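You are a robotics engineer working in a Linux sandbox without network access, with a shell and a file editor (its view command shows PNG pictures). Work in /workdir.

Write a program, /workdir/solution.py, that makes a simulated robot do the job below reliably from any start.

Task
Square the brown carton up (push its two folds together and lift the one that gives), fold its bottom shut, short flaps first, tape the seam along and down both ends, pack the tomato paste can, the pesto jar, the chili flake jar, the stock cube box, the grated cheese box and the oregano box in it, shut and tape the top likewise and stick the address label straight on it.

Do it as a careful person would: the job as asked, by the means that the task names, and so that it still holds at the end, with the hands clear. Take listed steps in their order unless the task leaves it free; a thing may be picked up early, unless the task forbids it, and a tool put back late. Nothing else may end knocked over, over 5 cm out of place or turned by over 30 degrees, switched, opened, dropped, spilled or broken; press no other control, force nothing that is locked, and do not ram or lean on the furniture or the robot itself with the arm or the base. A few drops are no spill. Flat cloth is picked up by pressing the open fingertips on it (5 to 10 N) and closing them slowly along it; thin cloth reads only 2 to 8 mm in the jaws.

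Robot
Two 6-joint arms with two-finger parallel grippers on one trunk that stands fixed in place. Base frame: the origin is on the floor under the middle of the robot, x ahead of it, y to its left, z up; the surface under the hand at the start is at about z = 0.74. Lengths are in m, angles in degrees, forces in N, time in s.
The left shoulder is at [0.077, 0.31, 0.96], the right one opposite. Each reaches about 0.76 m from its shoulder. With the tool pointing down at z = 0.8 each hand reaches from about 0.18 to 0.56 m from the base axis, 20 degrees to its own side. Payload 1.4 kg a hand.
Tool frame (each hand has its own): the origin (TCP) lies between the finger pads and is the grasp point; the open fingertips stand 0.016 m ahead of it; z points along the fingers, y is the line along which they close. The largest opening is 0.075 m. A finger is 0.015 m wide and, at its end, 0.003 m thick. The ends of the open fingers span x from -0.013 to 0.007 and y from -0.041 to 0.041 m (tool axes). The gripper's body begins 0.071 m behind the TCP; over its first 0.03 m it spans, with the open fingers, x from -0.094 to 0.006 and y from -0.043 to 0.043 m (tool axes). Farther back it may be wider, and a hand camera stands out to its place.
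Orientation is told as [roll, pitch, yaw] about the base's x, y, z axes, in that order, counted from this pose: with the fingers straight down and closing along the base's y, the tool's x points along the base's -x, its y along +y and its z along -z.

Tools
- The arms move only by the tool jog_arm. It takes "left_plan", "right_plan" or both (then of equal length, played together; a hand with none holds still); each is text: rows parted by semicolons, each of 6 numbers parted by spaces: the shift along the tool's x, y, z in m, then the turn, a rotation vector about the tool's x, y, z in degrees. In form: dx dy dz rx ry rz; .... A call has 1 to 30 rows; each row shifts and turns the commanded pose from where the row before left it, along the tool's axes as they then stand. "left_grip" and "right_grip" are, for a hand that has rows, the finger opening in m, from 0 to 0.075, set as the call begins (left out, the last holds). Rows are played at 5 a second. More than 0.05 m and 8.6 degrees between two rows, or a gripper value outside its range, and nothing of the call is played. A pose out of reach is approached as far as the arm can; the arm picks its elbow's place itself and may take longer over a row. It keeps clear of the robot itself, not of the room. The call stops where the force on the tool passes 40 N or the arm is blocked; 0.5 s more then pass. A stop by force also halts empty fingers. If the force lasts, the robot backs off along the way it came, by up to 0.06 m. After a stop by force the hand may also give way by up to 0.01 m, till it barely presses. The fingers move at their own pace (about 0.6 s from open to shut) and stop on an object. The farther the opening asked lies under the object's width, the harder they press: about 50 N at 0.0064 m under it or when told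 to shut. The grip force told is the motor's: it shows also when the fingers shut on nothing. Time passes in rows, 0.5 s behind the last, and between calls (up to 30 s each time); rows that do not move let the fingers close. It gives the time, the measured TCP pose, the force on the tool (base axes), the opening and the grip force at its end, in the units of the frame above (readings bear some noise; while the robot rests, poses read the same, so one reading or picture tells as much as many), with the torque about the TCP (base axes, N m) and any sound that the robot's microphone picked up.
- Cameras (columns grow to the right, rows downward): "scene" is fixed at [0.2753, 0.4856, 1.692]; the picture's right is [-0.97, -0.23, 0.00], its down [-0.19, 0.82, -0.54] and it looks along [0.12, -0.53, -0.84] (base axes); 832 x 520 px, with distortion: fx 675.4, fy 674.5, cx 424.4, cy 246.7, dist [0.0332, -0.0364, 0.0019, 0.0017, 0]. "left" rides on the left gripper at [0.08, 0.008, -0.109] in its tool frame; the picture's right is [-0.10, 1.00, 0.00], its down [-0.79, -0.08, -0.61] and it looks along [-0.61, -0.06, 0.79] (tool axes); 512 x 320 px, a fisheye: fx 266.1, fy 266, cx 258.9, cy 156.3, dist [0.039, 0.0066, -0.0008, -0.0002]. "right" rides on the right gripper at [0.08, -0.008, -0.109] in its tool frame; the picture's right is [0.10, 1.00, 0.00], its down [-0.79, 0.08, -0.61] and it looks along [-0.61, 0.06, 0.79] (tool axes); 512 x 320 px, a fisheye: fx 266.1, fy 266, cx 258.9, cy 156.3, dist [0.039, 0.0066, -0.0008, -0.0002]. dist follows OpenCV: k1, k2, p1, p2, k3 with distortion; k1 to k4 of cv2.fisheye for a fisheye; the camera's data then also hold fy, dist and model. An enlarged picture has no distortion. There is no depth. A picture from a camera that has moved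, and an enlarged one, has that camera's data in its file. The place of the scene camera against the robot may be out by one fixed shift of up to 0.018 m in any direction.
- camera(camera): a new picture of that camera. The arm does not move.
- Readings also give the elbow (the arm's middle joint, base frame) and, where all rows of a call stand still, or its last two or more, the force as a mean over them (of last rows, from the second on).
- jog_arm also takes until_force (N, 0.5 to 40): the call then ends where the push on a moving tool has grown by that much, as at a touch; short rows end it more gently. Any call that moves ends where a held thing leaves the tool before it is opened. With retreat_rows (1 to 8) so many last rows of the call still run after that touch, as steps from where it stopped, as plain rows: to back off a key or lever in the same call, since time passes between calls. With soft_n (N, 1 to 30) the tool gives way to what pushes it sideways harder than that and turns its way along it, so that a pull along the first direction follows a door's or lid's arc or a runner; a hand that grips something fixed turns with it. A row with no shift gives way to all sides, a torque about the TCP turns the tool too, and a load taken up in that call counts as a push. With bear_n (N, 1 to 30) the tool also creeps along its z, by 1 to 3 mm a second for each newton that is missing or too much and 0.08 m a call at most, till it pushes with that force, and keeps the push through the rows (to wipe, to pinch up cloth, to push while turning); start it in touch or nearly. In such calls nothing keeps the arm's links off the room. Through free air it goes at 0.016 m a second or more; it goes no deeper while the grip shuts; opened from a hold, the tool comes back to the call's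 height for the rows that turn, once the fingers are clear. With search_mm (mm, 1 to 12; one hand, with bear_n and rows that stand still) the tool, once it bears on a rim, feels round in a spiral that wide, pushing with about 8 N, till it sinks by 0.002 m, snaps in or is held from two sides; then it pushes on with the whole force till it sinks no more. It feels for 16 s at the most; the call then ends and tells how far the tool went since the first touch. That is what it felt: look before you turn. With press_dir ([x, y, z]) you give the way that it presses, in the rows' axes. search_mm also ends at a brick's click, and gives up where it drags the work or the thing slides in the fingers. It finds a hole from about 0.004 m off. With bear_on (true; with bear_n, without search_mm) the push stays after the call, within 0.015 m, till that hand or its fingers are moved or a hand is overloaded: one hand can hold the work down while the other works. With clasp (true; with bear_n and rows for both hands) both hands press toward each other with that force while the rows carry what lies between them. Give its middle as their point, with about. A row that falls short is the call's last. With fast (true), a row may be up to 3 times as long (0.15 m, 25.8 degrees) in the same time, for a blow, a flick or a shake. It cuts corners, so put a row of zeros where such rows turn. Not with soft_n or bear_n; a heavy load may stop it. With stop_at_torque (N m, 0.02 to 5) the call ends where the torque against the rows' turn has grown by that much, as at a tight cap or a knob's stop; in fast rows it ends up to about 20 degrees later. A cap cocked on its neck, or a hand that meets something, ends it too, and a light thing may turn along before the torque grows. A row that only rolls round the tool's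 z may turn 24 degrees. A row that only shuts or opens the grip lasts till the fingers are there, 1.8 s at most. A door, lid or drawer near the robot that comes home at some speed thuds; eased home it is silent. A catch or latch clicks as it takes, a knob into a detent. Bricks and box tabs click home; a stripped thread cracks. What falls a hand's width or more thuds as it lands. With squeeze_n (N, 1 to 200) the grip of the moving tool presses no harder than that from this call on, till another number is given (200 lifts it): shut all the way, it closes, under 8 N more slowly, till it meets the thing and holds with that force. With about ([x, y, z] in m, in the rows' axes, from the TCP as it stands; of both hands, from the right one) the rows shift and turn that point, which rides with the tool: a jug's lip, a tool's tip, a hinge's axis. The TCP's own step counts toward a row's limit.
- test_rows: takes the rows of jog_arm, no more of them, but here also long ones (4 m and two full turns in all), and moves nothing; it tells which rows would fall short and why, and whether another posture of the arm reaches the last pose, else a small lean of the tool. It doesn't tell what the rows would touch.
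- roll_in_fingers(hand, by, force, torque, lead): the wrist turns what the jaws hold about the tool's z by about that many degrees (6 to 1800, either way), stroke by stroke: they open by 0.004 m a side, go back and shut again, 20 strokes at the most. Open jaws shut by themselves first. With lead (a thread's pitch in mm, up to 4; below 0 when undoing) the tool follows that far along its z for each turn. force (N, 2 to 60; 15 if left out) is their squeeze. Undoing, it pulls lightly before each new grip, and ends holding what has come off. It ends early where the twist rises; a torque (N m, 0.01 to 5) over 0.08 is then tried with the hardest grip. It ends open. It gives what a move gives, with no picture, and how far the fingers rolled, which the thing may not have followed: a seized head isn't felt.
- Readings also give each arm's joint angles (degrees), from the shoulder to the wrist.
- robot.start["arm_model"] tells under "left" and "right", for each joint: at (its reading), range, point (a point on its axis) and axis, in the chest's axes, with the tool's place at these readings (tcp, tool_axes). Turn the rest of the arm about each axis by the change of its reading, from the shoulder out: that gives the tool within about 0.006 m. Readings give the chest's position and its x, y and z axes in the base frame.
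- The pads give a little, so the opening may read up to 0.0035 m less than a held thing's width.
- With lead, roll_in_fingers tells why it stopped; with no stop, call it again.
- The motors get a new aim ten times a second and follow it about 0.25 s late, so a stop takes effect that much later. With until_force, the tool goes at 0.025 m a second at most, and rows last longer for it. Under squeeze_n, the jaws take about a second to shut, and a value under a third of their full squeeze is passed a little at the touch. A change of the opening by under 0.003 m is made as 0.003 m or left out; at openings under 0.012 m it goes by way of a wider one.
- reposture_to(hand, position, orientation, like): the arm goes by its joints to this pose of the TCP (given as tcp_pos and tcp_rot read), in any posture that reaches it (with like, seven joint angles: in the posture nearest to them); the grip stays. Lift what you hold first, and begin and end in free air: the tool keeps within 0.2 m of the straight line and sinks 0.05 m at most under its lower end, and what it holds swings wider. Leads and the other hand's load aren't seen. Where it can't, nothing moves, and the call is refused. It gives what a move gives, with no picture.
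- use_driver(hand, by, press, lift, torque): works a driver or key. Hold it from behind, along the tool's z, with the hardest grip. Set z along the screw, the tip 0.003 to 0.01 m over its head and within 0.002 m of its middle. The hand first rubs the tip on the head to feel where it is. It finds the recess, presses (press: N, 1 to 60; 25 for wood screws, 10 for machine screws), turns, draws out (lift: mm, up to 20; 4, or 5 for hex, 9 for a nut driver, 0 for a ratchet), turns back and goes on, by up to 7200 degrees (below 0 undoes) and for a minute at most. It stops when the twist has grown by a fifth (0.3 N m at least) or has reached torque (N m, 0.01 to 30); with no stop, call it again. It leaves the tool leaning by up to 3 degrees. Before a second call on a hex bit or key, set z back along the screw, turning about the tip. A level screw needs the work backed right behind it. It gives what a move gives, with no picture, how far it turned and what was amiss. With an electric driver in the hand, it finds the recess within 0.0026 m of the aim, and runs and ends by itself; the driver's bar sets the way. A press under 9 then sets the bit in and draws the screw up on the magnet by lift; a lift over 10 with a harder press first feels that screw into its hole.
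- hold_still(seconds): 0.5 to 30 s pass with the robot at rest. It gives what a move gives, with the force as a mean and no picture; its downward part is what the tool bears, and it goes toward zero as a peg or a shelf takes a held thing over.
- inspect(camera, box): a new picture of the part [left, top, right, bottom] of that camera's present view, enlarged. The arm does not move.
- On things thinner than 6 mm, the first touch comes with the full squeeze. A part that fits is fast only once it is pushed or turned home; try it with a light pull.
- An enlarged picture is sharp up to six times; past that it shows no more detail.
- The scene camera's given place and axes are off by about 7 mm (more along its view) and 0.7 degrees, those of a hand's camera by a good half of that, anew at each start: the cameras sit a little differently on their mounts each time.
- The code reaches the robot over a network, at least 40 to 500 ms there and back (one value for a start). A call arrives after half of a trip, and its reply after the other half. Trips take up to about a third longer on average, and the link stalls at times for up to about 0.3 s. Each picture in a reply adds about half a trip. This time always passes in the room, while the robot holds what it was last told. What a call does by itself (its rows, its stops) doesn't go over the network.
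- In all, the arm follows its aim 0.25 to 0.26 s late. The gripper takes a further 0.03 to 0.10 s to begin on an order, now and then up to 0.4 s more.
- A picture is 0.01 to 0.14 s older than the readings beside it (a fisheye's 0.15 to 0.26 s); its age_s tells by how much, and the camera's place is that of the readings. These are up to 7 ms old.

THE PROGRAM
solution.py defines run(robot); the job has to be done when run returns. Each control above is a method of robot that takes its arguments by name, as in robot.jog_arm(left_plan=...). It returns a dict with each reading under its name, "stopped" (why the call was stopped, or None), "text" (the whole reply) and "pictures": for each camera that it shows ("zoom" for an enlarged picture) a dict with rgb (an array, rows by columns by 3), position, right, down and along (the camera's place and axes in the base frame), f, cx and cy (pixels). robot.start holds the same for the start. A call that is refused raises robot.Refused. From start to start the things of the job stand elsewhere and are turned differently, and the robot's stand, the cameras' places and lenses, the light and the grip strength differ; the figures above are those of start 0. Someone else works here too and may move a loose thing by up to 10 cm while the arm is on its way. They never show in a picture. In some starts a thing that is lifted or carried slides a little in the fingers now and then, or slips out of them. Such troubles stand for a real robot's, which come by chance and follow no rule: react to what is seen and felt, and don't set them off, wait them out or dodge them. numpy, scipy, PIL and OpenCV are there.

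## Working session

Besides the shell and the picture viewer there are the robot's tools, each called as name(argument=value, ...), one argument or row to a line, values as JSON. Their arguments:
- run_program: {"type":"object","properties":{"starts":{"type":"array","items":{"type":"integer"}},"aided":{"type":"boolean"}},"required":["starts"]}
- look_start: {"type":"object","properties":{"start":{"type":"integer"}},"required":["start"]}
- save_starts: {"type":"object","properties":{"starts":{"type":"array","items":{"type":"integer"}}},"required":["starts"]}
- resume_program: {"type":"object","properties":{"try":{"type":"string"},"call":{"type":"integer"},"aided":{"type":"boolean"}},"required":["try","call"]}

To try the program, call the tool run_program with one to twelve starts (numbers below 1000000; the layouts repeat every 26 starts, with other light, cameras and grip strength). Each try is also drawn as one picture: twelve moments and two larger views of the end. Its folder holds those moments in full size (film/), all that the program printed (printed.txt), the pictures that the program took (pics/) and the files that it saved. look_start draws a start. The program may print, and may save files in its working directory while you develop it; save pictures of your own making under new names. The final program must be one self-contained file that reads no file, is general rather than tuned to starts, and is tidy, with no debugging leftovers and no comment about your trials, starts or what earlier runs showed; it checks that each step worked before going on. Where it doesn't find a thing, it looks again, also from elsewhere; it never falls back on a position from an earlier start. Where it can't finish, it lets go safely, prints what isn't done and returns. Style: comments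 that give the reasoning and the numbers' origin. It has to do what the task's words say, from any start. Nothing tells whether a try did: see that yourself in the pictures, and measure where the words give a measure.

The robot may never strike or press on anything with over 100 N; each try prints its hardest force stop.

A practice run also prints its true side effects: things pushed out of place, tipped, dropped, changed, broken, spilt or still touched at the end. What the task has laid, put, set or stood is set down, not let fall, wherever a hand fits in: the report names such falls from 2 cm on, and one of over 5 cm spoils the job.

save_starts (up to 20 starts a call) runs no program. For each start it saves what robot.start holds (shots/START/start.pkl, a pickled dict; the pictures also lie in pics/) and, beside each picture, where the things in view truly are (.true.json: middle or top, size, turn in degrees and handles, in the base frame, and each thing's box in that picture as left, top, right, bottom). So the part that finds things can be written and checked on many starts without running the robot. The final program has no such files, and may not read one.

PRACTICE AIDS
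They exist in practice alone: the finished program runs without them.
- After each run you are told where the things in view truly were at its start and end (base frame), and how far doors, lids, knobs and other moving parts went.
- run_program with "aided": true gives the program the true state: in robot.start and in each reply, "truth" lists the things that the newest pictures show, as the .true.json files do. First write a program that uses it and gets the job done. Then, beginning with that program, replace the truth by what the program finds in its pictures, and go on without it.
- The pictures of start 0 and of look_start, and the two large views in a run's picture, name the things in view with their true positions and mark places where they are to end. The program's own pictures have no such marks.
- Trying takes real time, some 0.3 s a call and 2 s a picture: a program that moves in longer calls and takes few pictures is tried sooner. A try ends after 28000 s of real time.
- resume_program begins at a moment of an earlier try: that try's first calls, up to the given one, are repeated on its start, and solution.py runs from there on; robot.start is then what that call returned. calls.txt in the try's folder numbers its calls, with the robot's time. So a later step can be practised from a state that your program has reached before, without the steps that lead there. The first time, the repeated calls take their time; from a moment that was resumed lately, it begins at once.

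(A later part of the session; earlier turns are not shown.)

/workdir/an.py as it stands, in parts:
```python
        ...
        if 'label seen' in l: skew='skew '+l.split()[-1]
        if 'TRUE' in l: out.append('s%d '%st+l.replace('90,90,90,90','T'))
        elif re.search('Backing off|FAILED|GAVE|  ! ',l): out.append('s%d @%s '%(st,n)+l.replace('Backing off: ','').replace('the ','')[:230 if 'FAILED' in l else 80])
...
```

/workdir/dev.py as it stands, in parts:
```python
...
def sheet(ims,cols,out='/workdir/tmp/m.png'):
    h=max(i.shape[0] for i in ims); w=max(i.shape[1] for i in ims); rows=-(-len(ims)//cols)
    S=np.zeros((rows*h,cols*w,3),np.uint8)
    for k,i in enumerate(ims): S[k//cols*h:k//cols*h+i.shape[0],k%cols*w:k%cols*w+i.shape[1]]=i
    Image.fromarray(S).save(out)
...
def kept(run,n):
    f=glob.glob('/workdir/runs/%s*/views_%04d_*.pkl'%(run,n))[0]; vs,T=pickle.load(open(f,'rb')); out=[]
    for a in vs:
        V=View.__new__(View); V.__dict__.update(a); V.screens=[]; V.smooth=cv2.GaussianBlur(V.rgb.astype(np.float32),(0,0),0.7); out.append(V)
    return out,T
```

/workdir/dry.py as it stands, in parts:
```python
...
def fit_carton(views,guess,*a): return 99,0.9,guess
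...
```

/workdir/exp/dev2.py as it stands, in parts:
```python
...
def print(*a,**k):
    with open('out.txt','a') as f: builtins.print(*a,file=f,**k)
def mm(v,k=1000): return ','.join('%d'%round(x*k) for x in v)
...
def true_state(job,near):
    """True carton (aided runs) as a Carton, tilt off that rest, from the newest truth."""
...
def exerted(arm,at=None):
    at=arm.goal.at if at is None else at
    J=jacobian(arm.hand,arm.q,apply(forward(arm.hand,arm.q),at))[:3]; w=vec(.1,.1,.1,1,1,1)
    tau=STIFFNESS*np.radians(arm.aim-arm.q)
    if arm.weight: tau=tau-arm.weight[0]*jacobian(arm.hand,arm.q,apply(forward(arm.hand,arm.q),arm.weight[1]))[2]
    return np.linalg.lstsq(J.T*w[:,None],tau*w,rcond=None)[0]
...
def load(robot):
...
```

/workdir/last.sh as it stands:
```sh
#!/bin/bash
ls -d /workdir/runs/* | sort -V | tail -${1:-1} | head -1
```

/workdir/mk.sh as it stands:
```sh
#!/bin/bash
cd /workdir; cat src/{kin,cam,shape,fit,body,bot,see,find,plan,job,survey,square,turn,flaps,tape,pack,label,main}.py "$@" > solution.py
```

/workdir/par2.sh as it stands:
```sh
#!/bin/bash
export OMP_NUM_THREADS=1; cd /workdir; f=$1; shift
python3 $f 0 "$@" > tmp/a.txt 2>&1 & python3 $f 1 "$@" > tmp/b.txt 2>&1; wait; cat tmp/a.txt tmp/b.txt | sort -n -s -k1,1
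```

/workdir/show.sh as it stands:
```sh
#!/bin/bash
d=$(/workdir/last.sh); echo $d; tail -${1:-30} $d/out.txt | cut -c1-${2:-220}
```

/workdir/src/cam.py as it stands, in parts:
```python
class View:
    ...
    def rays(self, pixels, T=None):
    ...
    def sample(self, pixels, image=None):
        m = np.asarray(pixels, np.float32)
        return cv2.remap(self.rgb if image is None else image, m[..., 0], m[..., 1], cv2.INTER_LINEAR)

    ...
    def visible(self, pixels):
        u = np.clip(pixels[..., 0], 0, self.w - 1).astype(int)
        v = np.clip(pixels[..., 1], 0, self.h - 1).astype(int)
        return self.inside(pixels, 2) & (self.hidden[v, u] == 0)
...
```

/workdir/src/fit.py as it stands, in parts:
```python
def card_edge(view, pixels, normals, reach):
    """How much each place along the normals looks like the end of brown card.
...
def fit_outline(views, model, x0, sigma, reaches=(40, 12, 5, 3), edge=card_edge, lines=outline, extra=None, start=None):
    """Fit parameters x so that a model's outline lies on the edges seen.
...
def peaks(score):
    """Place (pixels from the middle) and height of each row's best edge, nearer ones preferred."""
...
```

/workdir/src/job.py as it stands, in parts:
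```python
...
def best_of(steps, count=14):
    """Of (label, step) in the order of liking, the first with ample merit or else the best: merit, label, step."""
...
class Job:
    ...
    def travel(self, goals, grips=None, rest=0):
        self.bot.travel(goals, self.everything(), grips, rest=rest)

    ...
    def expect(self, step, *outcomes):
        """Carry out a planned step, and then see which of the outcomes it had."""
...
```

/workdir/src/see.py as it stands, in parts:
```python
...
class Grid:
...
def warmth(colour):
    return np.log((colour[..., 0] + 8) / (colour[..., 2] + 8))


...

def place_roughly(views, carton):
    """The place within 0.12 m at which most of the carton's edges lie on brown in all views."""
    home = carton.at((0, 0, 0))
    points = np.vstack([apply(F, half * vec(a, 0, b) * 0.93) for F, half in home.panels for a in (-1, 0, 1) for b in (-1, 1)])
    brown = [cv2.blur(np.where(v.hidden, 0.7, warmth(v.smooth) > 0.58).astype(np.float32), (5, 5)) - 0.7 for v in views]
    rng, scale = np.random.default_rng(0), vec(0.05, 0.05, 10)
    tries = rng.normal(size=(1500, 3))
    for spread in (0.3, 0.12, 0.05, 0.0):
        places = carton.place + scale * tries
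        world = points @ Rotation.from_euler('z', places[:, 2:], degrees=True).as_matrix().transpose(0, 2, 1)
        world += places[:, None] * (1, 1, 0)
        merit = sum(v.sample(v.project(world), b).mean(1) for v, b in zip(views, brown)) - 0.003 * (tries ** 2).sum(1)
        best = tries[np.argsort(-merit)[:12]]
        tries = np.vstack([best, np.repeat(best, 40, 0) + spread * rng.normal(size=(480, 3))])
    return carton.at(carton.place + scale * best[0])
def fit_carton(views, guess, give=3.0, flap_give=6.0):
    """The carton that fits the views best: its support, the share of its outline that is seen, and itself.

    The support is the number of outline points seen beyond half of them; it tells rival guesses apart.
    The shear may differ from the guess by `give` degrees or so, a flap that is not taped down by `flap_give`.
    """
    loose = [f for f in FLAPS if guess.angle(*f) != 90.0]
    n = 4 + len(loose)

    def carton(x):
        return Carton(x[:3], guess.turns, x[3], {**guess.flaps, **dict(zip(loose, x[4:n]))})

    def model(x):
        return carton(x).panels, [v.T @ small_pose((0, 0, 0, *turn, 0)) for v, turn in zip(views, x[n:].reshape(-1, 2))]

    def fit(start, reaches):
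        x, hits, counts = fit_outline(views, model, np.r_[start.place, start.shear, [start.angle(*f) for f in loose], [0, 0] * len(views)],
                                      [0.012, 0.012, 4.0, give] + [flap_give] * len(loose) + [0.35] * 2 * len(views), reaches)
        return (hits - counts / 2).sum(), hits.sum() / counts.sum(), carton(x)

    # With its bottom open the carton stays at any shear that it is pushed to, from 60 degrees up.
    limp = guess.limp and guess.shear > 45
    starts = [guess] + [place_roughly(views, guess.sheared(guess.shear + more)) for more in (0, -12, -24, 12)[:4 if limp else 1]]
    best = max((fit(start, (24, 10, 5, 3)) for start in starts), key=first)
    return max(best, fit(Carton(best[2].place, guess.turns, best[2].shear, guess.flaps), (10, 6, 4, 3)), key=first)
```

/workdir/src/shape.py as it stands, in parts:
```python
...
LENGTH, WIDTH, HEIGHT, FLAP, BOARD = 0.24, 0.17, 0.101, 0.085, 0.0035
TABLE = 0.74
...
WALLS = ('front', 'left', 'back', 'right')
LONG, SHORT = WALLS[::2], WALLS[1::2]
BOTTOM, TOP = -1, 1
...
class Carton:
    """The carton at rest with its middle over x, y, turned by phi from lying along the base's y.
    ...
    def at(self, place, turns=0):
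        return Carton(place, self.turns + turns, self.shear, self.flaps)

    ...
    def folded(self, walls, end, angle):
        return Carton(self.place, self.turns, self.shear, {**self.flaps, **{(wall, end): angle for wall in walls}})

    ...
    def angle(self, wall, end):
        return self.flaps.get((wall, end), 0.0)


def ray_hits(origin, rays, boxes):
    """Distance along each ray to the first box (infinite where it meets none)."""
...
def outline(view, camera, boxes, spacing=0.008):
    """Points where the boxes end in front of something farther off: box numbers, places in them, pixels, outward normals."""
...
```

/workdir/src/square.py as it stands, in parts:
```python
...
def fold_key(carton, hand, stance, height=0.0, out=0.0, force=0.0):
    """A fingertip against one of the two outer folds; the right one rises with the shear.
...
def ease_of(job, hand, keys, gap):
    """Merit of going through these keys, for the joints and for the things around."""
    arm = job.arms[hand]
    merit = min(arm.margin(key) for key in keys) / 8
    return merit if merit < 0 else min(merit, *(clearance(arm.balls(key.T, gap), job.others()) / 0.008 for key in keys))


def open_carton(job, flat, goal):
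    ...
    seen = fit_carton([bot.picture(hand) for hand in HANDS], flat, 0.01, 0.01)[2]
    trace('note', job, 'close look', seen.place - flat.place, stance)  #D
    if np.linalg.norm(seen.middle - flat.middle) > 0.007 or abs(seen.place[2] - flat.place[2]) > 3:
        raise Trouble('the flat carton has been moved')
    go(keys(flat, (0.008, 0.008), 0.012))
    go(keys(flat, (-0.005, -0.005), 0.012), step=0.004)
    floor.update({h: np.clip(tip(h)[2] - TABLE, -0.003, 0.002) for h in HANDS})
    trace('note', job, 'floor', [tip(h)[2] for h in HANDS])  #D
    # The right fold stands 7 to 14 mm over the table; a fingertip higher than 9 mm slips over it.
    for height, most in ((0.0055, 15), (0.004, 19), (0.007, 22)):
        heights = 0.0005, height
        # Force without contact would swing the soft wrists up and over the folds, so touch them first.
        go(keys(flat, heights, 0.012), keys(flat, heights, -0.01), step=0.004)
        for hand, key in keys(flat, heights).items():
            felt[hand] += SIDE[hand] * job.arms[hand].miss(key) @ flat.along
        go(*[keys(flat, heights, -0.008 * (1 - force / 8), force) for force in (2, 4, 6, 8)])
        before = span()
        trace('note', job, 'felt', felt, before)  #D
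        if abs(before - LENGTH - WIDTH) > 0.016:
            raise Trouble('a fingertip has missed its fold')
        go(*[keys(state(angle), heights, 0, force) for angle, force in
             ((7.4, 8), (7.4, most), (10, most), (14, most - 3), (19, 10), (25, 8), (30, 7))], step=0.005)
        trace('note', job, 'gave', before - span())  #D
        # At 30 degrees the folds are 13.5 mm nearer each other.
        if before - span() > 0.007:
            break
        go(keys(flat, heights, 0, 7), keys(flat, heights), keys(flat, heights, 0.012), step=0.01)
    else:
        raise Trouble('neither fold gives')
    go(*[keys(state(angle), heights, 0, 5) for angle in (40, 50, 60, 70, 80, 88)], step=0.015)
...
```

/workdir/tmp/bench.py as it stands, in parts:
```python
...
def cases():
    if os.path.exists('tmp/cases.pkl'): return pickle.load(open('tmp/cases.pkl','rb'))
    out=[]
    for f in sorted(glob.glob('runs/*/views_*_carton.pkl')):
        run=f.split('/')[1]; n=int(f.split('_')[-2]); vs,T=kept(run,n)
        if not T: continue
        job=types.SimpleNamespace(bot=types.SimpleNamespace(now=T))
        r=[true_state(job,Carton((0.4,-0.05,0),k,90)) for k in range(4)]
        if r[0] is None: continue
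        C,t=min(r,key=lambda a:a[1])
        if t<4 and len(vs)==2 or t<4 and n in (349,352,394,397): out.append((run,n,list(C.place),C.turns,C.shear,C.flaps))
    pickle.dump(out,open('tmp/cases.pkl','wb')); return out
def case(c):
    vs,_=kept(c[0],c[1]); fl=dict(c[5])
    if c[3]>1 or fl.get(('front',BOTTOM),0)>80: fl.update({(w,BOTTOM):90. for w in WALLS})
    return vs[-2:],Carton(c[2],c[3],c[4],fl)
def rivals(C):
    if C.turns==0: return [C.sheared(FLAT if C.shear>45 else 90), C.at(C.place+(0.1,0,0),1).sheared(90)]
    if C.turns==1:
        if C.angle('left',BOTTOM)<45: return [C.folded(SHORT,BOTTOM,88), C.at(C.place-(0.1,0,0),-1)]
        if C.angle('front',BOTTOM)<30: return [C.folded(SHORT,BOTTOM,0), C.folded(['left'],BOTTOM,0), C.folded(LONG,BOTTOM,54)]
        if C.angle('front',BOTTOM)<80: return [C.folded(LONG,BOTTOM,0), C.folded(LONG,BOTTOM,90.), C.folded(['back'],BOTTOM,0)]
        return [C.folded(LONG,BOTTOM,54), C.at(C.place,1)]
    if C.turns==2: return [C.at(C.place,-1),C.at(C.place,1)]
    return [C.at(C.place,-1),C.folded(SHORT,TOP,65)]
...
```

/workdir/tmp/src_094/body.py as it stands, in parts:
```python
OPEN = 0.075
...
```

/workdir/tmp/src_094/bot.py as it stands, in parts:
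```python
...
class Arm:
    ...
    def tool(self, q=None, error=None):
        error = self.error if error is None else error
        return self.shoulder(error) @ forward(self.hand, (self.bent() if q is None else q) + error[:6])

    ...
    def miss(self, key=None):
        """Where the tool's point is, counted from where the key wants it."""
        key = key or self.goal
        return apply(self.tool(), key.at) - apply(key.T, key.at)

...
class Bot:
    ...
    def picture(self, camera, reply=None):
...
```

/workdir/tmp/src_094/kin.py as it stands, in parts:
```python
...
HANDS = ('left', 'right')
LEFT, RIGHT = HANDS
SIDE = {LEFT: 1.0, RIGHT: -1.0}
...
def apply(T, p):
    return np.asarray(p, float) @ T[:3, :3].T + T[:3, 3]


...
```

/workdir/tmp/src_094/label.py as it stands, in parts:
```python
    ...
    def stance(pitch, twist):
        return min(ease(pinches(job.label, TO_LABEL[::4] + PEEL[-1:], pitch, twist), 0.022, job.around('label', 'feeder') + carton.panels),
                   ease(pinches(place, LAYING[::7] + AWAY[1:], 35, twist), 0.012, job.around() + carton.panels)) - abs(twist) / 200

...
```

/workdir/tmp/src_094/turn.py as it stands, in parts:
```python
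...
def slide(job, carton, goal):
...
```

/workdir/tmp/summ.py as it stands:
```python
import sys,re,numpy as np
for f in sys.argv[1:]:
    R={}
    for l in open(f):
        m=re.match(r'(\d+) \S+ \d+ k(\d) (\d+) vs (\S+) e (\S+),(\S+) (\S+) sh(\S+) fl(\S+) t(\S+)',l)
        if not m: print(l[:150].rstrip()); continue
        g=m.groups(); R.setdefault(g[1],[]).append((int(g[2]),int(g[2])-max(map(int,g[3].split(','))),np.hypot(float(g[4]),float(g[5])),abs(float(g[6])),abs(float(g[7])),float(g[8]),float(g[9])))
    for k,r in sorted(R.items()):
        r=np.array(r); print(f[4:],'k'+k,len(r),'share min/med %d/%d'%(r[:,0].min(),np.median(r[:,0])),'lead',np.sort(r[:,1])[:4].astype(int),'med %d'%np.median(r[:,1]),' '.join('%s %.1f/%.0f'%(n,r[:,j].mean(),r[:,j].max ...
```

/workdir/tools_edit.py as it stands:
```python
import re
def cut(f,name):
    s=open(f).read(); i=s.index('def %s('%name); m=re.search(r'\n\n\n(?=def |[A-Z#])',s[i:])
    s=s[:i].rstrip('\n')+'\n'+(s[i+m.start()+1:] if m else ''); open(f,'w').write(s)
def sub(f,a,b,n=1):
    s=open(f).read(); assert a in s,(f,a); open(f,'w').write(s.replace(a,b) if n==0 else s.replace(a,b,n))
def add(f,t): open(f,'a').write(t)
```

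```bash
cd /workdir && cat > exp/t3.py <<'E'
def trial(job,flat,stance,heights,lift=7.4,most=30):
    bot=job.bot; gaps_of={LEFT:0.0,RIGHT:OPEN}
    floor,felt={h:0.0 for h in HANDS},{h:0.0 for h in HANDS}
    def state(angle): return Carton(flat.place+WIDTH/2*(math.cos(math.radians(flat.shear))-math.cos(math.radians(angle)))*flat.along,0,angle)
    def keys(carton,heights,out=0.0,force=0.0): return {h:fold_key(carton,h,stance[h],floor[h]+height,felt[h]+out,force) for h,height in zip(HANDS,heights)}
    def go(*m,**o): bot.move({h:[k[h] for k in m] for h in HANDS},**o)
    def tip(h): return apply(job.arms[h].tool(),job.arms[h].goal.at)
    def span(): return np.linalg.norm(tip(LEFT)-tip(RIGHT))
    e=[ease_of(job,h,[keys(flat,heights,0.012)[h],keys(flat,heights,0,25)[h]],gaps_of[h]) for h in HANDS]
    print(stance[LEFT],stance[RIGHT],mm(heights,1e4),lift,'ease',mm(e,10),end=' ')
    if min(e)<0.1: print('skip'); return
    job.travel({h:k.T for h,k in keys(flat,(0.05,0.05),0.012).items()},gaps_of,rest=2)
    go(keys(flat,(0.008,0.008),0.012)); go(keys(flat,(-0.005,-0.005),0.012),step=0.004)
    floor.update({h:np.clip(tip(h)[2]-TABLE,-0.003,0.002) for h in HANDS})
    go(keys(flat,heights,0.012),keys(flat,heights,-0.01),step=0.004)
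    for h,k in keys(flat,heights).items(): felt[h]+=SIDE[h]*job.arms[h].miss(k)@flat.along
    go(*[keys(flat,heights,-0.008*(1-f/8),f) for f in (2,4,6,8)]); before=span(); z=[tip(h)[2]-TABLE for h in HANDS]
    try:
        for f in range(8,most+1,3):
            go(keys(state(lift),heights,0,f),step=0.005)
            t=true_state(job,flat); sh=t[0].shear if t else -1
            if sh>4.5 or before-span()>0.003: break
        print('z',mm(z),'F',f,'sh %.0f'%sh,'t%.1f'%(t[1] if t else -1),'span',mm([before-span()]),'z',mm([tip(h)[2]-TABLE for h in HANDS]),'ex',mm([exerted(job.arms[h])@flat.along for h in HANDS],1))
    except Trouble as t: print('T',f,t)
    go(keys(flat,heights,0,7),keys(flat,heights),keys(flat,heights,0.012),keys(flat,(0.05,0.05),0.012),step=0.01)
@guarded
def run(robot):
    job=load(robot)
    m,there,move=best_of((c,slide(job,job.carton,c)) for c in [job.carton.at((0.49,-0.16,0))])
    job.expect(move,there)
    for L,R,H,lift in (((14,40),(12,20),(.0005,.0055),7.4),((20,30),(12,20),(.0005,.0055),7.4),((26,30),(12,20),(.0005,.0055),7.4),((32,30),(12,20),(.0005,.0055),7.4),((20,30),(12,20),(-.002,.0055),7.4),
                  ((20,30),(8,20),(.0005,.0055),7.4),((20,30),(18,20),(.0005,.0055),7.4),((20,30),(12,20),(.0005,.0055),14),((20,30),(12,20),(.0005,.0055),4),((20,30),(12,40),(.0005,.0055),7.4),((20,0),(12,20),(.0005,.0055),7.4)):
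        trial(job,job.carton,{LEFT:L,RIGHT:R},H,lift)
        job.carton=fit_carton([job.bot.picture(h) for h in HANDS],job.carton,0.01,0.01)[2]
E
./mk.sh exp/dev2.py exp/t3.py; grep -a "== 0" runs/096_start53/out.txt | sed 's/.*==//'
```

```text
 0 find the things: call 51 t 100 cpu 19
```

resume_program(
  try="096_start53",
  call=51,
  aided=true,
)

```text
start 53: the program ran to its end; ended at 173 s after 64 calls; force stops 0; side effects: none; picture: runs/097_start53/film.png
truly, at the start (base frame, m): brown carton middle [0.462, -0.07, 0.742], turned -83.0 degrees; tomato paste can middle [0.405, 0.257, 0.78], turned -90.0 degrees; brown carton inside top [0.417, -0.075, 0.828], turned -83.0 degrees; pesto jar middle [0.503, 0.265, 0.782], turned -85.0 degrees; chili flake jar middle [0.6, 0.273, 0.784], turned -80.0 degrees; stock cube box middle [0.413, 0.157, 0.764], turned -86.0 degrees; grated cheese box middle [0.511, 0.165, 0.778], turned -81.0 degrees; oregano box middle [0.609, 0.173, 0.774], turned -87.0 degrees; address label middle [0.623, -0.432, 0.815], turned -55.0 degrees; brown carton front bottom flap middle [0.369, -0.081, 0.742], turned to 0.0 degrees (shut 90.0, open 0.0); brown carton left bottom flap middle [0.368, -0.045, 0.749], turned to 0.0 degrees (shut 90.0, open 0.0); brown carton back bottom flap middle [0.389, -0.25, 0.752], turned to 0.0 degrees (shut 90.0, open 0.0); brown carton left wall middle [0.458, -0.035, 0.749], turned to 2.0 degrees (shut 90.0, open 0.0); brown carton back wall middle [0.482, -0.238, 0.752], turned to 178.0 degrees (shut 90.0, open 0.0); brown carton left top flap middle [0.547, -0.024, 0.749], turned to 0.0 degrees (shut 90.0, open 0.0); brown carton front top flap middle [0.555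, -0.059, 0.742], turned to 0.0 degrees (shut 90.0, open 0.0)
truly, at the end (base frame, m): brown carton middle [0.47, -0.039, 0.742], turned -86.0 degrees; tomato paste can middle [0.405, 0.257, 0.78], turned -90.0 degrees; brown carton inside top [0.426, -0.043, 0.828], turned -86.0 degrees; pesto jar middle [0.503, 0.265, 0.782], turned -85.0 degrees; chili flake jar middle [0.6, 0.273, 0.784], turned -80.0 degrees; stock cube box middle [0.413, 0.157, 0.764], turned -86.0 degrees; grated cheese box middle [0.511, 0.165, 0.778], turned -81.0 degrees; oregano box middle [0.609, 0.173, 0.774], turned -87.0 degrees; address label middle [0.623, -0.432, 0.815], turned -55.0 degrees; brown carton left wall middle [0.468, -0.004, 0.749], turned to 2.0 degrees (shut 90.0, open 0.0); brown carton right wall middle [0.485, -0.244, 0.745], turned to 2.0 degrees (shut 90.0, open 0.0); brown carton left bottom flap middle [0.378, -0.011, 0.749], turned to -0.0 degrees (shut 90.0, open 0.0); brown carton left top flap middle [0.558, 0.002, 0.749], turned to 0.0 degrees (shut 90.0, open 0.0); brown carton back wall middle [0.483, -0.209, 0.752], turned to 178.0 degrees (shut 90.0, open 0.0); brown carton right top flap middle [0.575, -0.237, 0.745], turned to 0.0 degrees (shut 90.0, open 0.0); brown carton right bottom flap middle [0.395, -0.25, 0.745], turned to 0.1 degrees (shut 90.0, open 0.0)
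truly, parts that move: brown carton front bottom flap turns from 90 (shut) to 0 (open) degrees: 0 at the start, 0 to 0.2 on the way, 0.2 at the end; brown carton left bottom flap turns from 90 (shut) to 0 (open) degrees: 0 at the start, 0 to 0 on the way, -0 at the end; brown carton back bottom flap turns from 90 (shut) to 0 (open) degrees: 0 at the start, 0 to 0.1 on the way, 0.1 at the end; brown carton left wall turns from 90 (shut) to 0 (open) degrees: 2 at the start, 2 to 8.5 on the way, 2 at the end; brown carton back wall turns from 90 (shut) to 0 (open) degrees: 178 at the start, 171.5 to 178 on the way, 178 at the end; brown carton left top flap turns from 90 (shut) to 0 (open) degrees: 0 at the start, 0 to 0 on the way, 0 at the end; brown carton front top flap turns from 90 (shut) to 0 (open) degrees: 0 at the start, 0 to 0.1 on the way, 0.1 at the end; brown carton back top flap turns from 90 (shut) to 0 (open) degrees: 0 at the start, -1.3 to 0.2 on the way, -1.1 at the end
```

```bash
cd /workdir && ./show.sh 16 200
```

```text
/workdir/runs/097_start53
resume 096_start53/ck_100.10_0.3004.pkl 0.03
63 LOOK97 110 k0 482,-160,4 sh2 1,-2,0,2/-1,-0,-0,0 
(14, 40) (12, 20) 5,55 7.4 ease 23,10 z 1,4 F 20 sh 7 t0.2 span 1 z 0,20 ex -19,18
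(20, 30) (12, 20) 5,55 7.4 ease 19,10 z 2,4 F 20 sh 8 t0.8 span 3 z 3,19 ex -20,18
(26, 30) (12, 20) 5,55 7.4 ease 9,9 z 7,1 F 11 sh 2 t0.1 span 66 z 26,18 ex -3,1
(32, 30) (12, 20) 5,55 7.4 ease -5,48 skip
(20, 30) (12, 20) -20,55 7.4 ease -3,48 skip
(20, 30) (8, 20) 5,55 7.4 ease -1,54 skip
(20, 30) (18, 20) 5,55 7.4 ease -1,41 skip
(20, 30) (12, 20) 5,55 14 ease -1,49 skip
(20, 30) (12, 20) 5,55 4 ease -1,49 skip
(20, 30) (12, 40) 5,55 7.4 ease -1,57 skip
(20, 0) (12, 20) 5,55 7.4 ease -16,49 skip
```

```bash
cd /workdir && python3 - <<'E'
s=open('exp/t3.py').read()
a=s.index('    m,there,move=')
s=s[:a]+'''    a,b=(.0005,.0055),(-.002,.0055)
    for L,R,H,lift in (((20,30),(12,20),b,7.4),((26,30),(12,20),b,7.4),((26,30),(12,20),a,7.4),((32,30),(12,20),b,7.4),
                  ((20,30),(8,20),b,7.4),((20,30),(18,20),b,7.4),((20,30),(12,20),b,14),((20,30),(12,20),b,4),((20,30),(12,40),b,7.4),((20,10),(12,20),b,7.4)):
        if np.linalg.norm(job.carton.place[:2]-(0.485,-0.165))>0.02:
            m,there,move=best_of((c,slide(job,job.carton,c)) for c in [job.carton.at((0.485,-0.165,0))])
            job.expect(move,there)
        trial(job,job.carton,{LEFT:L,RIGHT:R},H,lift)
        job.bot.picture('scene'); job.carton=Carton(true_state(job,job.carton)[0].place)
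'''
open('exp/t3.py','w').write(s)
E
./mk.sh exp/dev2.py exp/t3.py
```

```text
(no output)
```

resume_program(
  try="096_start53",
  call=51,
  aided=true,
)

```text
start 53: the program ran to its end; ended at 255 s after 110 calls; force stops 0; side effects: none; picture: runs/098_start53/film.png
truly, at the start (base frame, m): brown carton middle [0.462, -0.07, 0.742], turned -83.0 degrees; tomato paste can middle [0.405, 0.257, 0.78], turned -90.0 degrees; brown carton inside top [0.417, -0.075, 0.828], turned -83.0 degrees; pesto jar middle [0.503, 0.265, 0.782], turned -85.0 degrees; chili flake jar middle [0.6, 0.273, 0.784], turned -80.0 degrees; stock cube box middle [0.413, 0.157, 0.764], turned -86.0 degrees; grated cheese box middle [0.511, 0.165, 0.778], turned -81.0 degrees; oregano box middle [0.609, 0.173, 0.774], turned -87.0 degrees; address label middle [0.623, -0.432, 0.815], turned -55.0 degrees; brown carton front bottom flap middle [0.369, -0.081, 0.742], turned to 0.0 degrees (shut 90.0, open 0.0); brown carton left bottom flap middle [0.368, -0.045, 0.749], turned to 0.0 degrees (shut 90.0, open 0.0); brown carton back bottom flap middle [0.389, -0.25, 0.752], turned to 0.0 degrees (shut 90.0, open 0.0); brown carton left wall middle [0.458, -0.035, 0.749], turned to 2.0 degrees (shut 90.0, open 0.0); brown carton back wall middle [0.482, -0.238, 0.752], turned to 178.0 degrees (shut 90.0, open 0.0); brown carton left top flap middle [0.547, -0.024, 0.749], turned to 0.0 degrees (shut 90.0, open 0.0); brown carton front top flap middle [0.555, -0.059, 0.742], turned to 0.0 degrees (shut 90.0, open 0.0)
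truly, at the end (base frame, m): brown carton middle [0.478, -0.078, 0.742], turned -90.0 degrees; tomato paste can middle [0.405, 0.257, 0.78], turned -90.0 degrees; brown carton inside top [0.433, -0.078, 0.828], turned -90.0 degrees; pesto jar middle [0.503, 0.265, 0.782], turned -85.0 degrees; chili flake jar middle [0.6, 0.273, 0.784], turned -80.0 degrees; stock cube box middle [0.413, 0.157, 0.764], turned -86.0 degrees; grated cheese box middle [0.511, 0.165, 0.778], turned -81.0 degrees; oregano box middle [0.609, 0.173, 0.774], turned -87.0 degrees; address label middle [0.623, -0.432, 0.815], turned -55.0 degrees; brown carton right wall middle [0.478, -0.283, 0.745], turned to 2.0 degrees (shut 90.0, open 0.0); brown carton back wall middle [0.478, -0.248, 0.752], turned to 178.0 degrees (shut 90.0, open 0.0); brown carton left wall middle [0.478, -0.043, 0.749], turned to 2.0 degrees (shut 90.0, open 0.0); brown carton right bottom flap middle [0.388, -0.283, 0.745], turned to 0.2 degrees (shut 90.0, open 0.0); brown carton left top flap middle [0.568, -0.043, 0.749], turned to -0.0 degrees (shut 90.0, open 0.0); brown carton back bottom flap middle [0.384, -0.248, 0.752], turned to 0.0 degrees (shut 90.0, open 0.0); brown carton back top flap middle [0.572, -0.248, 0.752], turned to -0.6 degrees (shut 90.0, open 0.0)
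truly, parts that move: brown carton front bottom flap turns from 90 (shut) to 0 (open) degrees: 0 at the start, 0 to 0.3 on the way, 0.3 at the end; brown carton left bottom flap turns from 90 (shut) to 0 (open) degrees: 0 at the start, -0.1 to 0 on the way, -0 at the end; brown carton back bottom flap turns from 90 (shut) to 0 (open) degrees: 0 at the start, 0 to 0 on the way, 0 at the end; brown carton left wall turns from 90 (shut) to 0 (open) degrees: 2 at the start, 2 to 14.9 on the way, 2 at the end; brown carton back wall turns from 90 (shut) to 0 (open) degrees: 178 at the start, 165.1 to 178 on the way, 178 at the end; brown carton left top flap turns from 90 (shut) to 0 (open) degrees: 0 at the start, -0.1 to 0 on the way, -0 at the end; brown carton front top flap turns from 90 (shut) to 0 (open) degrees: 0 at the start, 0 to 0.1 on the way, 0.1 at the end; brown carton right bottom flap turns from 90 (shut) to 0 (open) degrees: -0 at the start, -0 to 0.2 on the way, 0.2 at the end
```

```bash
cd /workdir && ./show.sh 16 200
```

```text
/workdir/runs/098_start53
resume 096_start53/ck_100.10_0.3004.pkl 0.03
(20, 30) (12, 20) -20,55 7.4 ease 13,18 z 2,4 F 20 sh 8 t0.6 span 3 z 3,19 ex -20,17
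75 LOOK96 108 k0 481,-158,-0 sh2 2,-1,0,-0/-0,-0,-0,1 
(26, 30) (12, 20) -20,55 7.4 ease -1,15 skip
(26, 30) (12, 20) 5,55 7.4 ease 2,14 z 5,4 F 23 sh 2 t2.2 span 3 z 5,20 ex -23,21
(32, 30) (12, 20) -20,55 7.4 ease -5,14 skip
(20, 30) (8, 20) -20,55 7.4 ease 16,18 z 2,6 F 17 sh 7 t0.5 span 2 z 2,19 ex -18,16
(20, 30) (18, 20) -20,55 7.4 ease 15,7 z 2,5 F 20 sh 8 t0.5 span 3 z 3,21 ex -21,18
(20, 30) (12, 20) -20,55 14 ease 16,12 z 2,4 F 26 sh 15 t0.8 span 6 z 4,40 ex -27,24
(20, 30) (12, 20) -20,55 4 ease 15,12 z 2,4 F 20 sh 5 t0.6 span 2 z 3,10 ex -21,18
(20, 30) (12, 40) -20,55 7.4 ease 16,12 z 2,4 F 17 sh 8 t0.8 span 2 z 4,19 ex -18,15
(20, 10) (12, 20) -20,55 7.4 ease 11,10 z 2,4 F 17 sh 8 t0.5 span 3 z 2,20 ex -18,15
```

```bash
cd /workdir && python3 - <<'E'
from tools_edit import *
sub('src/square.py',"((0.0055, 15), (0.004, 19), (0.007, 22))","((0.0055, 21), (0.005, 25), (0.0065, 29))")
sub('src/square.py',"((7.4, 8), (7.4, most), (10, most), (14, most - 3), (19, 10), (25, 8), (30, 7))]","((6, 8), (6, most), *[(7.4, most)] * 3, (10, most - 2), (14, most - 5), (19, 11), (25, 9), (30, 8))]")
sub('src/square.py',"slips over it.\n","slips over it.\n    # It gives at 10 to 20 N, and needs less the farther it has opened.\n")
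E
for s in 55 58; do grep -a -A4 "stick_label" runs/096_start$s/out.txt | head -5 | cut -c1-250; done; for s in 52 54; do grep -a "[0-9] label " runs/096_start$s/out.txt | cut -c1-100; done; grep -a -h "no free way" runs/096_start*/out.txt | cut -c1-120; sed -n 24,82p src/survey.py
```

```text
[label 62 e2,3]726 stick_label (0.551,-0.0292,25.6) 0.85
726 label 38 30
   STOP 733 stopped in row 1 (right hand): the force on the tool passed its limit 
     r 5 rows; aims 1,37,124,-35,106,76 1,37,124,-35,106,76 read 1,35,0,124,-37,106,77 tcp 575,-295,825 F -4,-1,2 from 1,37,124,-35,106,76
Backing off: stopped in row 1 (right hand): the force on the tool passed its limit at 47 N (the readings are from after the stop); the commanded pose is now the measured one
[label 62 e-1,2]634 stick_label (0.543,-0.0603,17.4) 0.9
634 label 32 20
   STOP 641 stopped in row 1 (right hand): the force on the tool passed its limit 
     r 5 rows; aims -1,31,143,-52,111,91 -1,31,143,-52,111,91 read -1,31,0,143,-55,112,92 tcp 514,-328,832 F -2,0,3 from -1,31,143,-52,111,91
Backing off: stopped in row 1 (right hand): the force on the tool passed its limit at 40 N (the readings are from after the stop); the commanded pose is now the measured one
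688 label 38 10
726 label seen 0.7917405 0
741 label 32 20
778 label seen 0.8690198 0
[tape 64]Backing off: no free way for the right hand to [ 0.47 -0.67  0.85]
Backing off: no free way for the left hand to [0.34 0.15 0.81]
Backing off: no free way for the left hand to [0.34 0.15 0.81]
Backing off: no free way for the left hand to [0.33 0.22 1.  ]
Backing off: no free way for the left hand to [ 0.32 -0.03  0.86]
Backing off: no free way for the right hand to [ 0.36 -0.67  0.85]
Backing off: no free way for the right hand to [ 0.35 -0.68  0.85]
                for T in spread_out(hand, frames, 6):
                    job.travel({hand: T}, rest=2)
                    views.append(bot.picture(hand))
                job.park(hand)
            job.carton = Carton(calibrate(bot, views, find_flat_carton(views)))
            return views
        except Trouble as trouble:
            print('Looking again:', trouble)
    raise Trouble('the flat carton cannot be made out')


def find_gun(job, views, low=(0.2, -0.8), high=(0.62, -0.3)):
    """It lies on its side at the right, its handle to the outside."""
    T = job.seek(RIGHT, 'tape gun', views, GUN_TOPS, low, high, range(40, 141, 5), enough=0.4)
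    job.gun = refine(views, GUN_TOPS, T)[0] @ pose(NO_SHIFT, np.diag([1.0, -1.0, -1.0]))
    job.gun[2, 3] = GUN_HEIGHT
    job.things.update(gun_solids(job.gun))


def find_label(job, views, low=(0.4, -0.7), high=(0.78, -0.1)):
    """Its free edge points roughly at the robot."""
    T = job.seek(RIGHT, 'label', views, LABEL_TOPS, low, high, range(-60, 61, 5))
    T = refine(views, LABEL_TOPS, T)[0]
    job.label = T @ pose((-LABEL_LENGTH / 2, 0, LABEL_HEIGHT - T[2, 3]))
    job.things['feeder'] = job.label @ pose((0.082, 0, -0.0375)), vec(0.06, 0.059, 0.0375)
    job.things['label'] = job.label @ pose((0.015, 0, 0)), vec(0.015, LABEL_WIDTH / 2, 0.002)


def find_board(job, hand, name, views, size, middle, reach, angles):
    T = job.seek(hand, name, views, [part(0, 0, BOARD_TOP, *size, WOOD)], middle - reach, middle + reach, angles, enough=0.2)
    job.things[name] = shifted(T, (TABLE + BOARD_TOP) / 2 * Z), vec(*size, BOARD_TOP - TABLE) / 2


def survey(job):
    """Calibrate the arms and find all that matters on the table."""
    earlier = calibrate_arms(job)
    views = {}
    for hand, low, high in ((RIGHT, (0.25, -0.72), (0.7, -0.25)), (LEFT, (0.28, 0.08), (0.72, 0.48))):
        views[hand] = [v for v in earlier if v.hand == hand]
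        views[hand] += job.look(hand, area(low, high, TABLE + 0.05), 4, distance=0.33)
        job.park(hand)
    both = views[LEFT] + views[RIGHT]
    # The table's edge runs across in front of the robot, and the card leans back from its foot 0.5 m behind that.
    job.table_edge = job.seek(LEFT, 'edge of the table', both, [part(0, 0, TABLE, 0, 0.9)], (0.15, -0.12), (0.42, -0.08))[0, 3]
    foot = job.seek(LEFT, 'instruction card', both, [part(0, 0, TABLE + 0.002, 0, 0.42)],
                    (job.table_edge + 0.42, -0.3), (job.table_edge + 0.57, 0.2), range(-20, 21, 2), enough=0.45)
    job.things['card'] = foot @ pose(TABLE * Z, rot(Y, 25)) @ pose((0.02, 0, 0.15)), vec(0.02, 0.22, 0.15)
    job.park(LEFT)
    find_gun(job, views[RIGHT])
    find_label(job, views[RIGHT])
    find_board(job, RIGHT, 'gun board', views[RIGHT], (0.33, 0.15), apply(job.gun, (0.05, -0.016, 0))[:2], 0.11,
               yaw_of(job.gun) + np.arange(-32, 33, 4))
    T, half = job.things['gun board']
    job.things['wall'] = wall_at(min(-0.66, apply(T, half * CORNERS)[:, 1].min() - 0.05))
    job.park(RIGHT)
    find_goods(job, views[LEFT], (0.25, 0.0), (0.75, 0.55))
    find_board(job, LEFT, 'goods board', views[LEFT], (0.29, 0.2), np.mean([job.things[n][0][:2, 3] for n in GOODS], 0), 0.05,
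               range(-32, 33, 4))
    del job.things['clutter']
```

```bash
cd /workdir && grep -a -n "LOOK\|==\|Backing" runs/096_start57/out.txt | sed 's/90,90,90,90/T/g; s/\[[^]]*\]//g' | cut -c1-110 | sed -n '4,24p'; cat > tmp/a.py <<'E'
import sys
exec(open('tmp/bench.py').read().split('if __name__')[0])
def truth_of(run,n,k):
    vs,T=kept(run,n); job=types.SimpleNamespace(bot=types.SimpleNamespace(now=T))
    C=true_state(job,Carton((0.4,-0.05,0),k,90,{(w,BOTTOM):90. for w in WALLS} if k>1 else {}))[0]
    return vs,C
def paint(V,C,k=1.5):
    o,l,px,n=outline(V,V.T,C.panels,0.005); off,st=peaks(card_edge(V,px,n,3))
    im=cv2.resize(V.rgb,None,fx=k,fy=k,interpolation=cv2.INTER_CUBIC)
    for p,a,b in zip(px,off,st): cv2.circle(im,tuple(np.rint((p+0.5)*k-0.5).astype(int)),1,(0,255,0) if b>.12 and abs(a)<1.5 else (255,255,0) if b>.12 else (255,0,0),-1)
    return im[:int(230*k),int(80*k):int(450*k)]
if __name__=='__main__':
    ims=[]
    for a in sys.argv[2:]:
        n,k=map(int,a.split(',')); vs,C=truth_of(sys.argv[1],n,k); ims+=[paint(V,C) for V in vs[:2]]
    sheet(ims,2)
E
python3 tmp/a.py 096_start57 234,1 446,3
```

```text
15:== 1 open the carton: call 92 t 201 cpu 24
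23:122 LOOK62 28,-61 k1 413,-72,5 sh91 0,0,-0,0/3,2,0,-0 
24:125 LOOK54 23,-191 k1 413,-74,6 sh93 1,-0,-0,-0/2,1,-0,-1 
25:129 LOOK62 85,-272 k1 414,-74,6 sh93 1,-0,3,0/2,1,0,-1 
26:== 2 stand it bottom up: call 129 t 278 cpu 36
28:150 LOOK71 76,-9 k1 401,-84,1 sh91 -1,88,2,87/3,0,-2,-3 
29:154 LOOK56 52,-116 k1 401,-84,1 sh91 -1,88,2,87/2,-0,-3,-0 
30:158 LOOK61 124,-100 k1 403,-84,0 sh91 -1,88,0,87/2,-0,-1,-4 
31:== 4 fold the short bottom flaps: call 158 t 374 cpu 74
35:169 LOOK57 22,-107 k1 461,-120,34 sh88 -2,87,-3,87/0,0,-1,-2 
36:172 LOOK57 48,-246 k1 462,-120,34 sh88 -2,88,-2,87/0,0,0,-1 
37:175 LOOK62 114,-69 k1 462,-120,34 sh88 -1,88,-3,88/-0,-0,-0,-1 
39:196 LOOK65 48,-36 k1 474,-113,33 sh89 53,90,54,88/-0,-0,-0,-1 
40:199 LOOK74 157,-87 k1 473,-113,33 sh89 53,88,54,88/-0,-0,0,-1 
41:== 5 fold the long bottom flaps: call 199 t 463 cpu 92
43:Backing off: no free way for the right hand to 
44:234 LOOK56 13,10 k1 480,-110,33 sh87 T/-2,2,0,-0 | TRUE k1 477,-115,33 sh88 53,90,53,89/-2,2,0,-0 t0
45:237 LOOK63 -18,86 k1 478,-116,33 sh89 53,89,54,89/-1,-0,1,-1 
46:240 LOOK63 10,142 k1 479,-115,33 sh89 53,89,54,89/-1,-1,0,-1 
48:Backing off: no free way for the right hand to 
49:275 LOOK65 28,57 k1 485,-116,33 sh88 55,89,55,89/-2,1,1,-1 
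```

View /workdir/tmp/m.png

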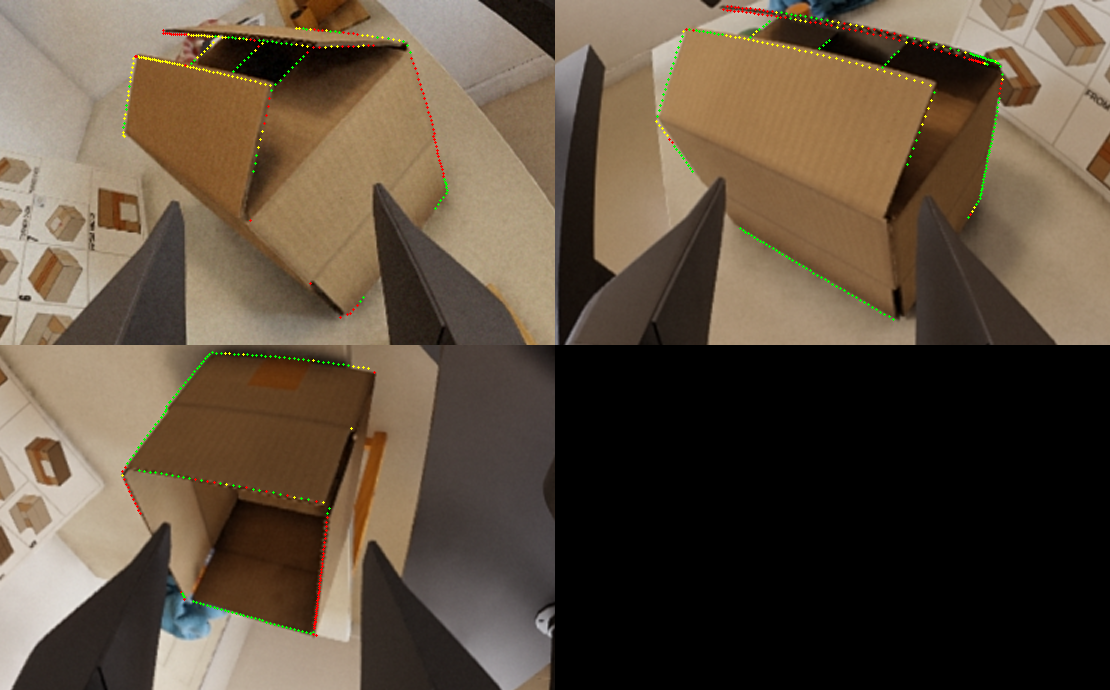

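```bash
cd /workdir && python3 - <<'E'
s=open('tmp/bench.py').read()
s=s.replace("if t<4 and len(vs)==2 or t<4 and n in (349,352,394,397):","if t<4 and len(vs)==2 and not(run>'095' and C.turns==0 and C.shear<9 and n>100):")
s=s.replace("if C.turns==1:","if C.turns==3 and C.angle('left',TOP)>40:\n        if C.angle('front',TOP)<30: return [C.folded(SHORT,TOP,0),C.folded(LONG,TOP,54)]\n        if C.angle('front',TOP)<80: return [C.folded(LONG,TOP,0).folded(SHORT,TOP,64),C.folded(WALLS,TOP,90.)]\n        return [C.folded(LONG,TOP,54)]\n    if C.turns==1:")
s=s.replace("    return vs[-2:],","    if fl.get(('front',TOP),0)>80: fl.update({(w,TOP):90. for w in WALLS})\n    return vs[-2:],")
open('tmp/bench.py','w').write(s)
E
rm tmp/cases.pkl; cat > tmp/b3.py <<'E'
exec(open('tmp/bench.py').read().split('if __name__')[0])
R={}
for c in cases():
    vs,C=case(c)
    for V in vs:
        o,l,px,n=outline(V,V.T,C.panels)
        w=lambda d:warmth(V.sample((px+d*n)[None],V.smooth)[0])
        sil=~np.isfinite(ray_hits(V.T[:3,3],V.rays(px+6*n),C.panels)); ins=np.isfinite(ray_hits(V.T[:3,3],V.rays(px-8*n),C.panels))
        a=R.setdefault((c[0][4:],V.hand[0]),[[],[]]); a[0]+=list(w(-6)[ins]); a[1]+=list(w(5)[sil])
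print(len(cases()))
for k,(i,o) in sorted(R.items()): print(*k,'in',mm(np.percentile(i,[5,20,50]),100),'out',mm(np.percentile(o,[20,50,80]),100),end=' | ' if k[1]=='l' else '\n')
E
python3 tmp/b3.py
```

```text
215
start12 l in 64,68,75 out 21,24,32 | start12 r in 61,66,78 out 16,21,40
start52 l in 61,68,79 out 29,32,38 | start52 r in 58,66,78 out 27,31,52
start53 l in 59,61,66 out 16,21,25 | start53 r in 60,61,65 out 20,23,29
start54 l in 55,61,72 out 25,28,38 | start54 r in 61,69,82 out 25,33,49
start55 l in 60,68,75 out 25,28,35 | start55 r in 62,73,81 out 26,31,47
start56 l in 60,63,66 out 17,20,40 | start56 r in 60,66,76 out 18,23,42
start57 l in 44,53,71 out 25,32,40 | start57 r in 43,59,82 out 18,31,42
start58 l in 53,59,66 out 16,21,28 | start58 r in 58,68,78 out 24,29,48
start59 l in 60,67,79 out 31,34,41 | start59 r in 51,56,82 out 20,27,45
start7 l in 70,78,84 out 29,32,41 | start7 r in 69,75,88 out 23,29,47
```

```bash
cd /workdir && cat > tmp/b2.py <<'E'
exec(open('tmp/bench.py').read().split('if __name__')[0])
IN,DROP,FINE,K,BROWN=map(float,sys.argv[2:7])
def new_edge(view,pixels,normals,reach):
    s=np.arange(-reach-6,reach+6.01,0.5)
    places=pixels[:,None]+s[None,:,None]*normals[:,None]
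    colour=np.log(view.sample(places,view.smooth)+8)
    warm=colour[...,0]-colour[...,2]
    blue=np.exp(colour[...,2])
    rise=(blue[:,14:-10]-blue[:,10:-14])/blue[:,16:-8]
    rise=np.maximum(rise,K*(warm[:,10:-14]-warm[:,14:-10]))
    score=np.clip(rise,0,1)*(warm[:,18:-6]<np.minimum(0.55,warm[:,:-24]-DROP))*(warm[:,:-24]>IN)
    if reach<7:
        score=np.maximum(score,0.3*np.tanh(1.7*np.linalg.norm(colour[:,14:-10]-colour[:,10:-14],axis=2))*(np.maximum(warm[:,:-24],warm[:,8:-16])>FINE))
    return score*view.visible(places[:,12:-12])
fit_outline.__defaults__=((40,12,5,3),new_edge,outline,None,None)
G=fit_carton.__globals__; s=open('src/see.py').read(); s=s[s.index('def place_roughly'):s.index('def fit_carton')].replace('> 0.58','> %f'%BROWN); exec(s,G)
run(int(sys.argv[1]),fit_carton)
E
sed -i "s/r\[:,j\].mean(),r\[:,j\].max())/r[:,j].mean(),r[:,j].max())/; s/'share min\/med %d\/%d'%(r\[:,0\].min(),np.median(r\[:,0\]))/'share %d,%d,%d'%tuple(np.percentile(r[:,0],[0,10,50])),'>5mm %d'%(r[:,2]>5.5).sum()/; s/,(6,'t'))/)/" tmp/summ.py
./par2.sh tmp/b2.py 0.58 0 0.58 0 0.58 > tmp/v0.txt; ./par2.sh tmp/b2.py 0.45 0.12 0.42 1.3 0.5 > tmp/v1.txt;  python3 tmp/summ.py tmp/v0.txt tmp/v1.txt
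```

```text
v0.txt k0 40 share 84,86,94 >5mm 0 lead [117 121 122 123] med 143 mm 1.8/4 phi 0.1/1 sh 0.3/1 fl 2.3/6
v0.txt k1 66 share 63,76,86 >5mm 2 lead [ 6  8  9 11] med 43 mm 3.0/35 phi 0.2/2 sh 1.0/26 fl 2.3/10
v0.txt k2 13 share 79,80,85 >5mm 0 lead [46 50 51 51] med 56 mm 1.9/4 phi 0.2/1 sh 0.1/1 fl 1.8/4
v0.txt k3 96 share 52,72,81 >5mm 9 lead [-18  -1   7   9] med 52 mm 3.0/8 phi 0.2/2 sh 0.4/3 fl 1.5/4
v1.txt k0 40 share 85,86,95 >5mm 0 lead [116 121 124 125] med 141 mm 1.6/4 phi 0.1/1 sh 0.1/1 fl 2.3/6
v1.txt k1 66 share 56,79,87 >5mm 3 lead [4 5 6 9] med 42 mm 3.1/31 phi 0.4/2 sh 1.1/26 fl 2.5/9
v1.txt k2 13 share 84,86,88 >5mm 0 lead [46 52 57 58] med 65 mm 2.0/4 phi 0.1/1 sh 0.1/1 fl 1.7/3
v1.txt k3 96 share 53,76,88 >5mm 9 lead [-5  8 12 17] med 44 mm 3.2/7 phi 0.2/2 sh 0.4/2 fl 1.5/4
```

```bash
cd /workdir && awk '{split($7,a,","); m=-999; for(i in a) if(a[i]>m) m=a[i]; if($5-m<10 || $5<70) print}' tmp/v1.txt | cut -c1-70; python3 tmp/a.py 096_start59 333,3; cp tmp/m.png tmp/m1.png
```

```text
18 897 164 k1 56 vs 52,-32 e -28,13 -0 sh26 fl9 t1.0
46 947 186 k1 87 vs 46,78,-13 e 3,1 -0 sh-1 fl2 t0.5
53 947 425 k3 82 vs -49,74 e -1,2 0 sh0 fl2 t0.4
69 9652 189 k1 87 vs 41,81,-9 e 6,1 0 sh-1 fl1 t0.5
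82 9652 667 k3 53 vs 17,58 e 3,0 -0 sh-0 fl4 t0.4
105 9654 717 k3 63 vs 21 e 1,5 -0 sh-1 fl0 t0.4
106 9654 771 k3 69 vs 15 e 1,-2 -0 sh-1 fl0 t0.4
156 9657 169 k1 90 vs 44,85,0 e 0,0 -1 sh0 fl2 t0.5
```

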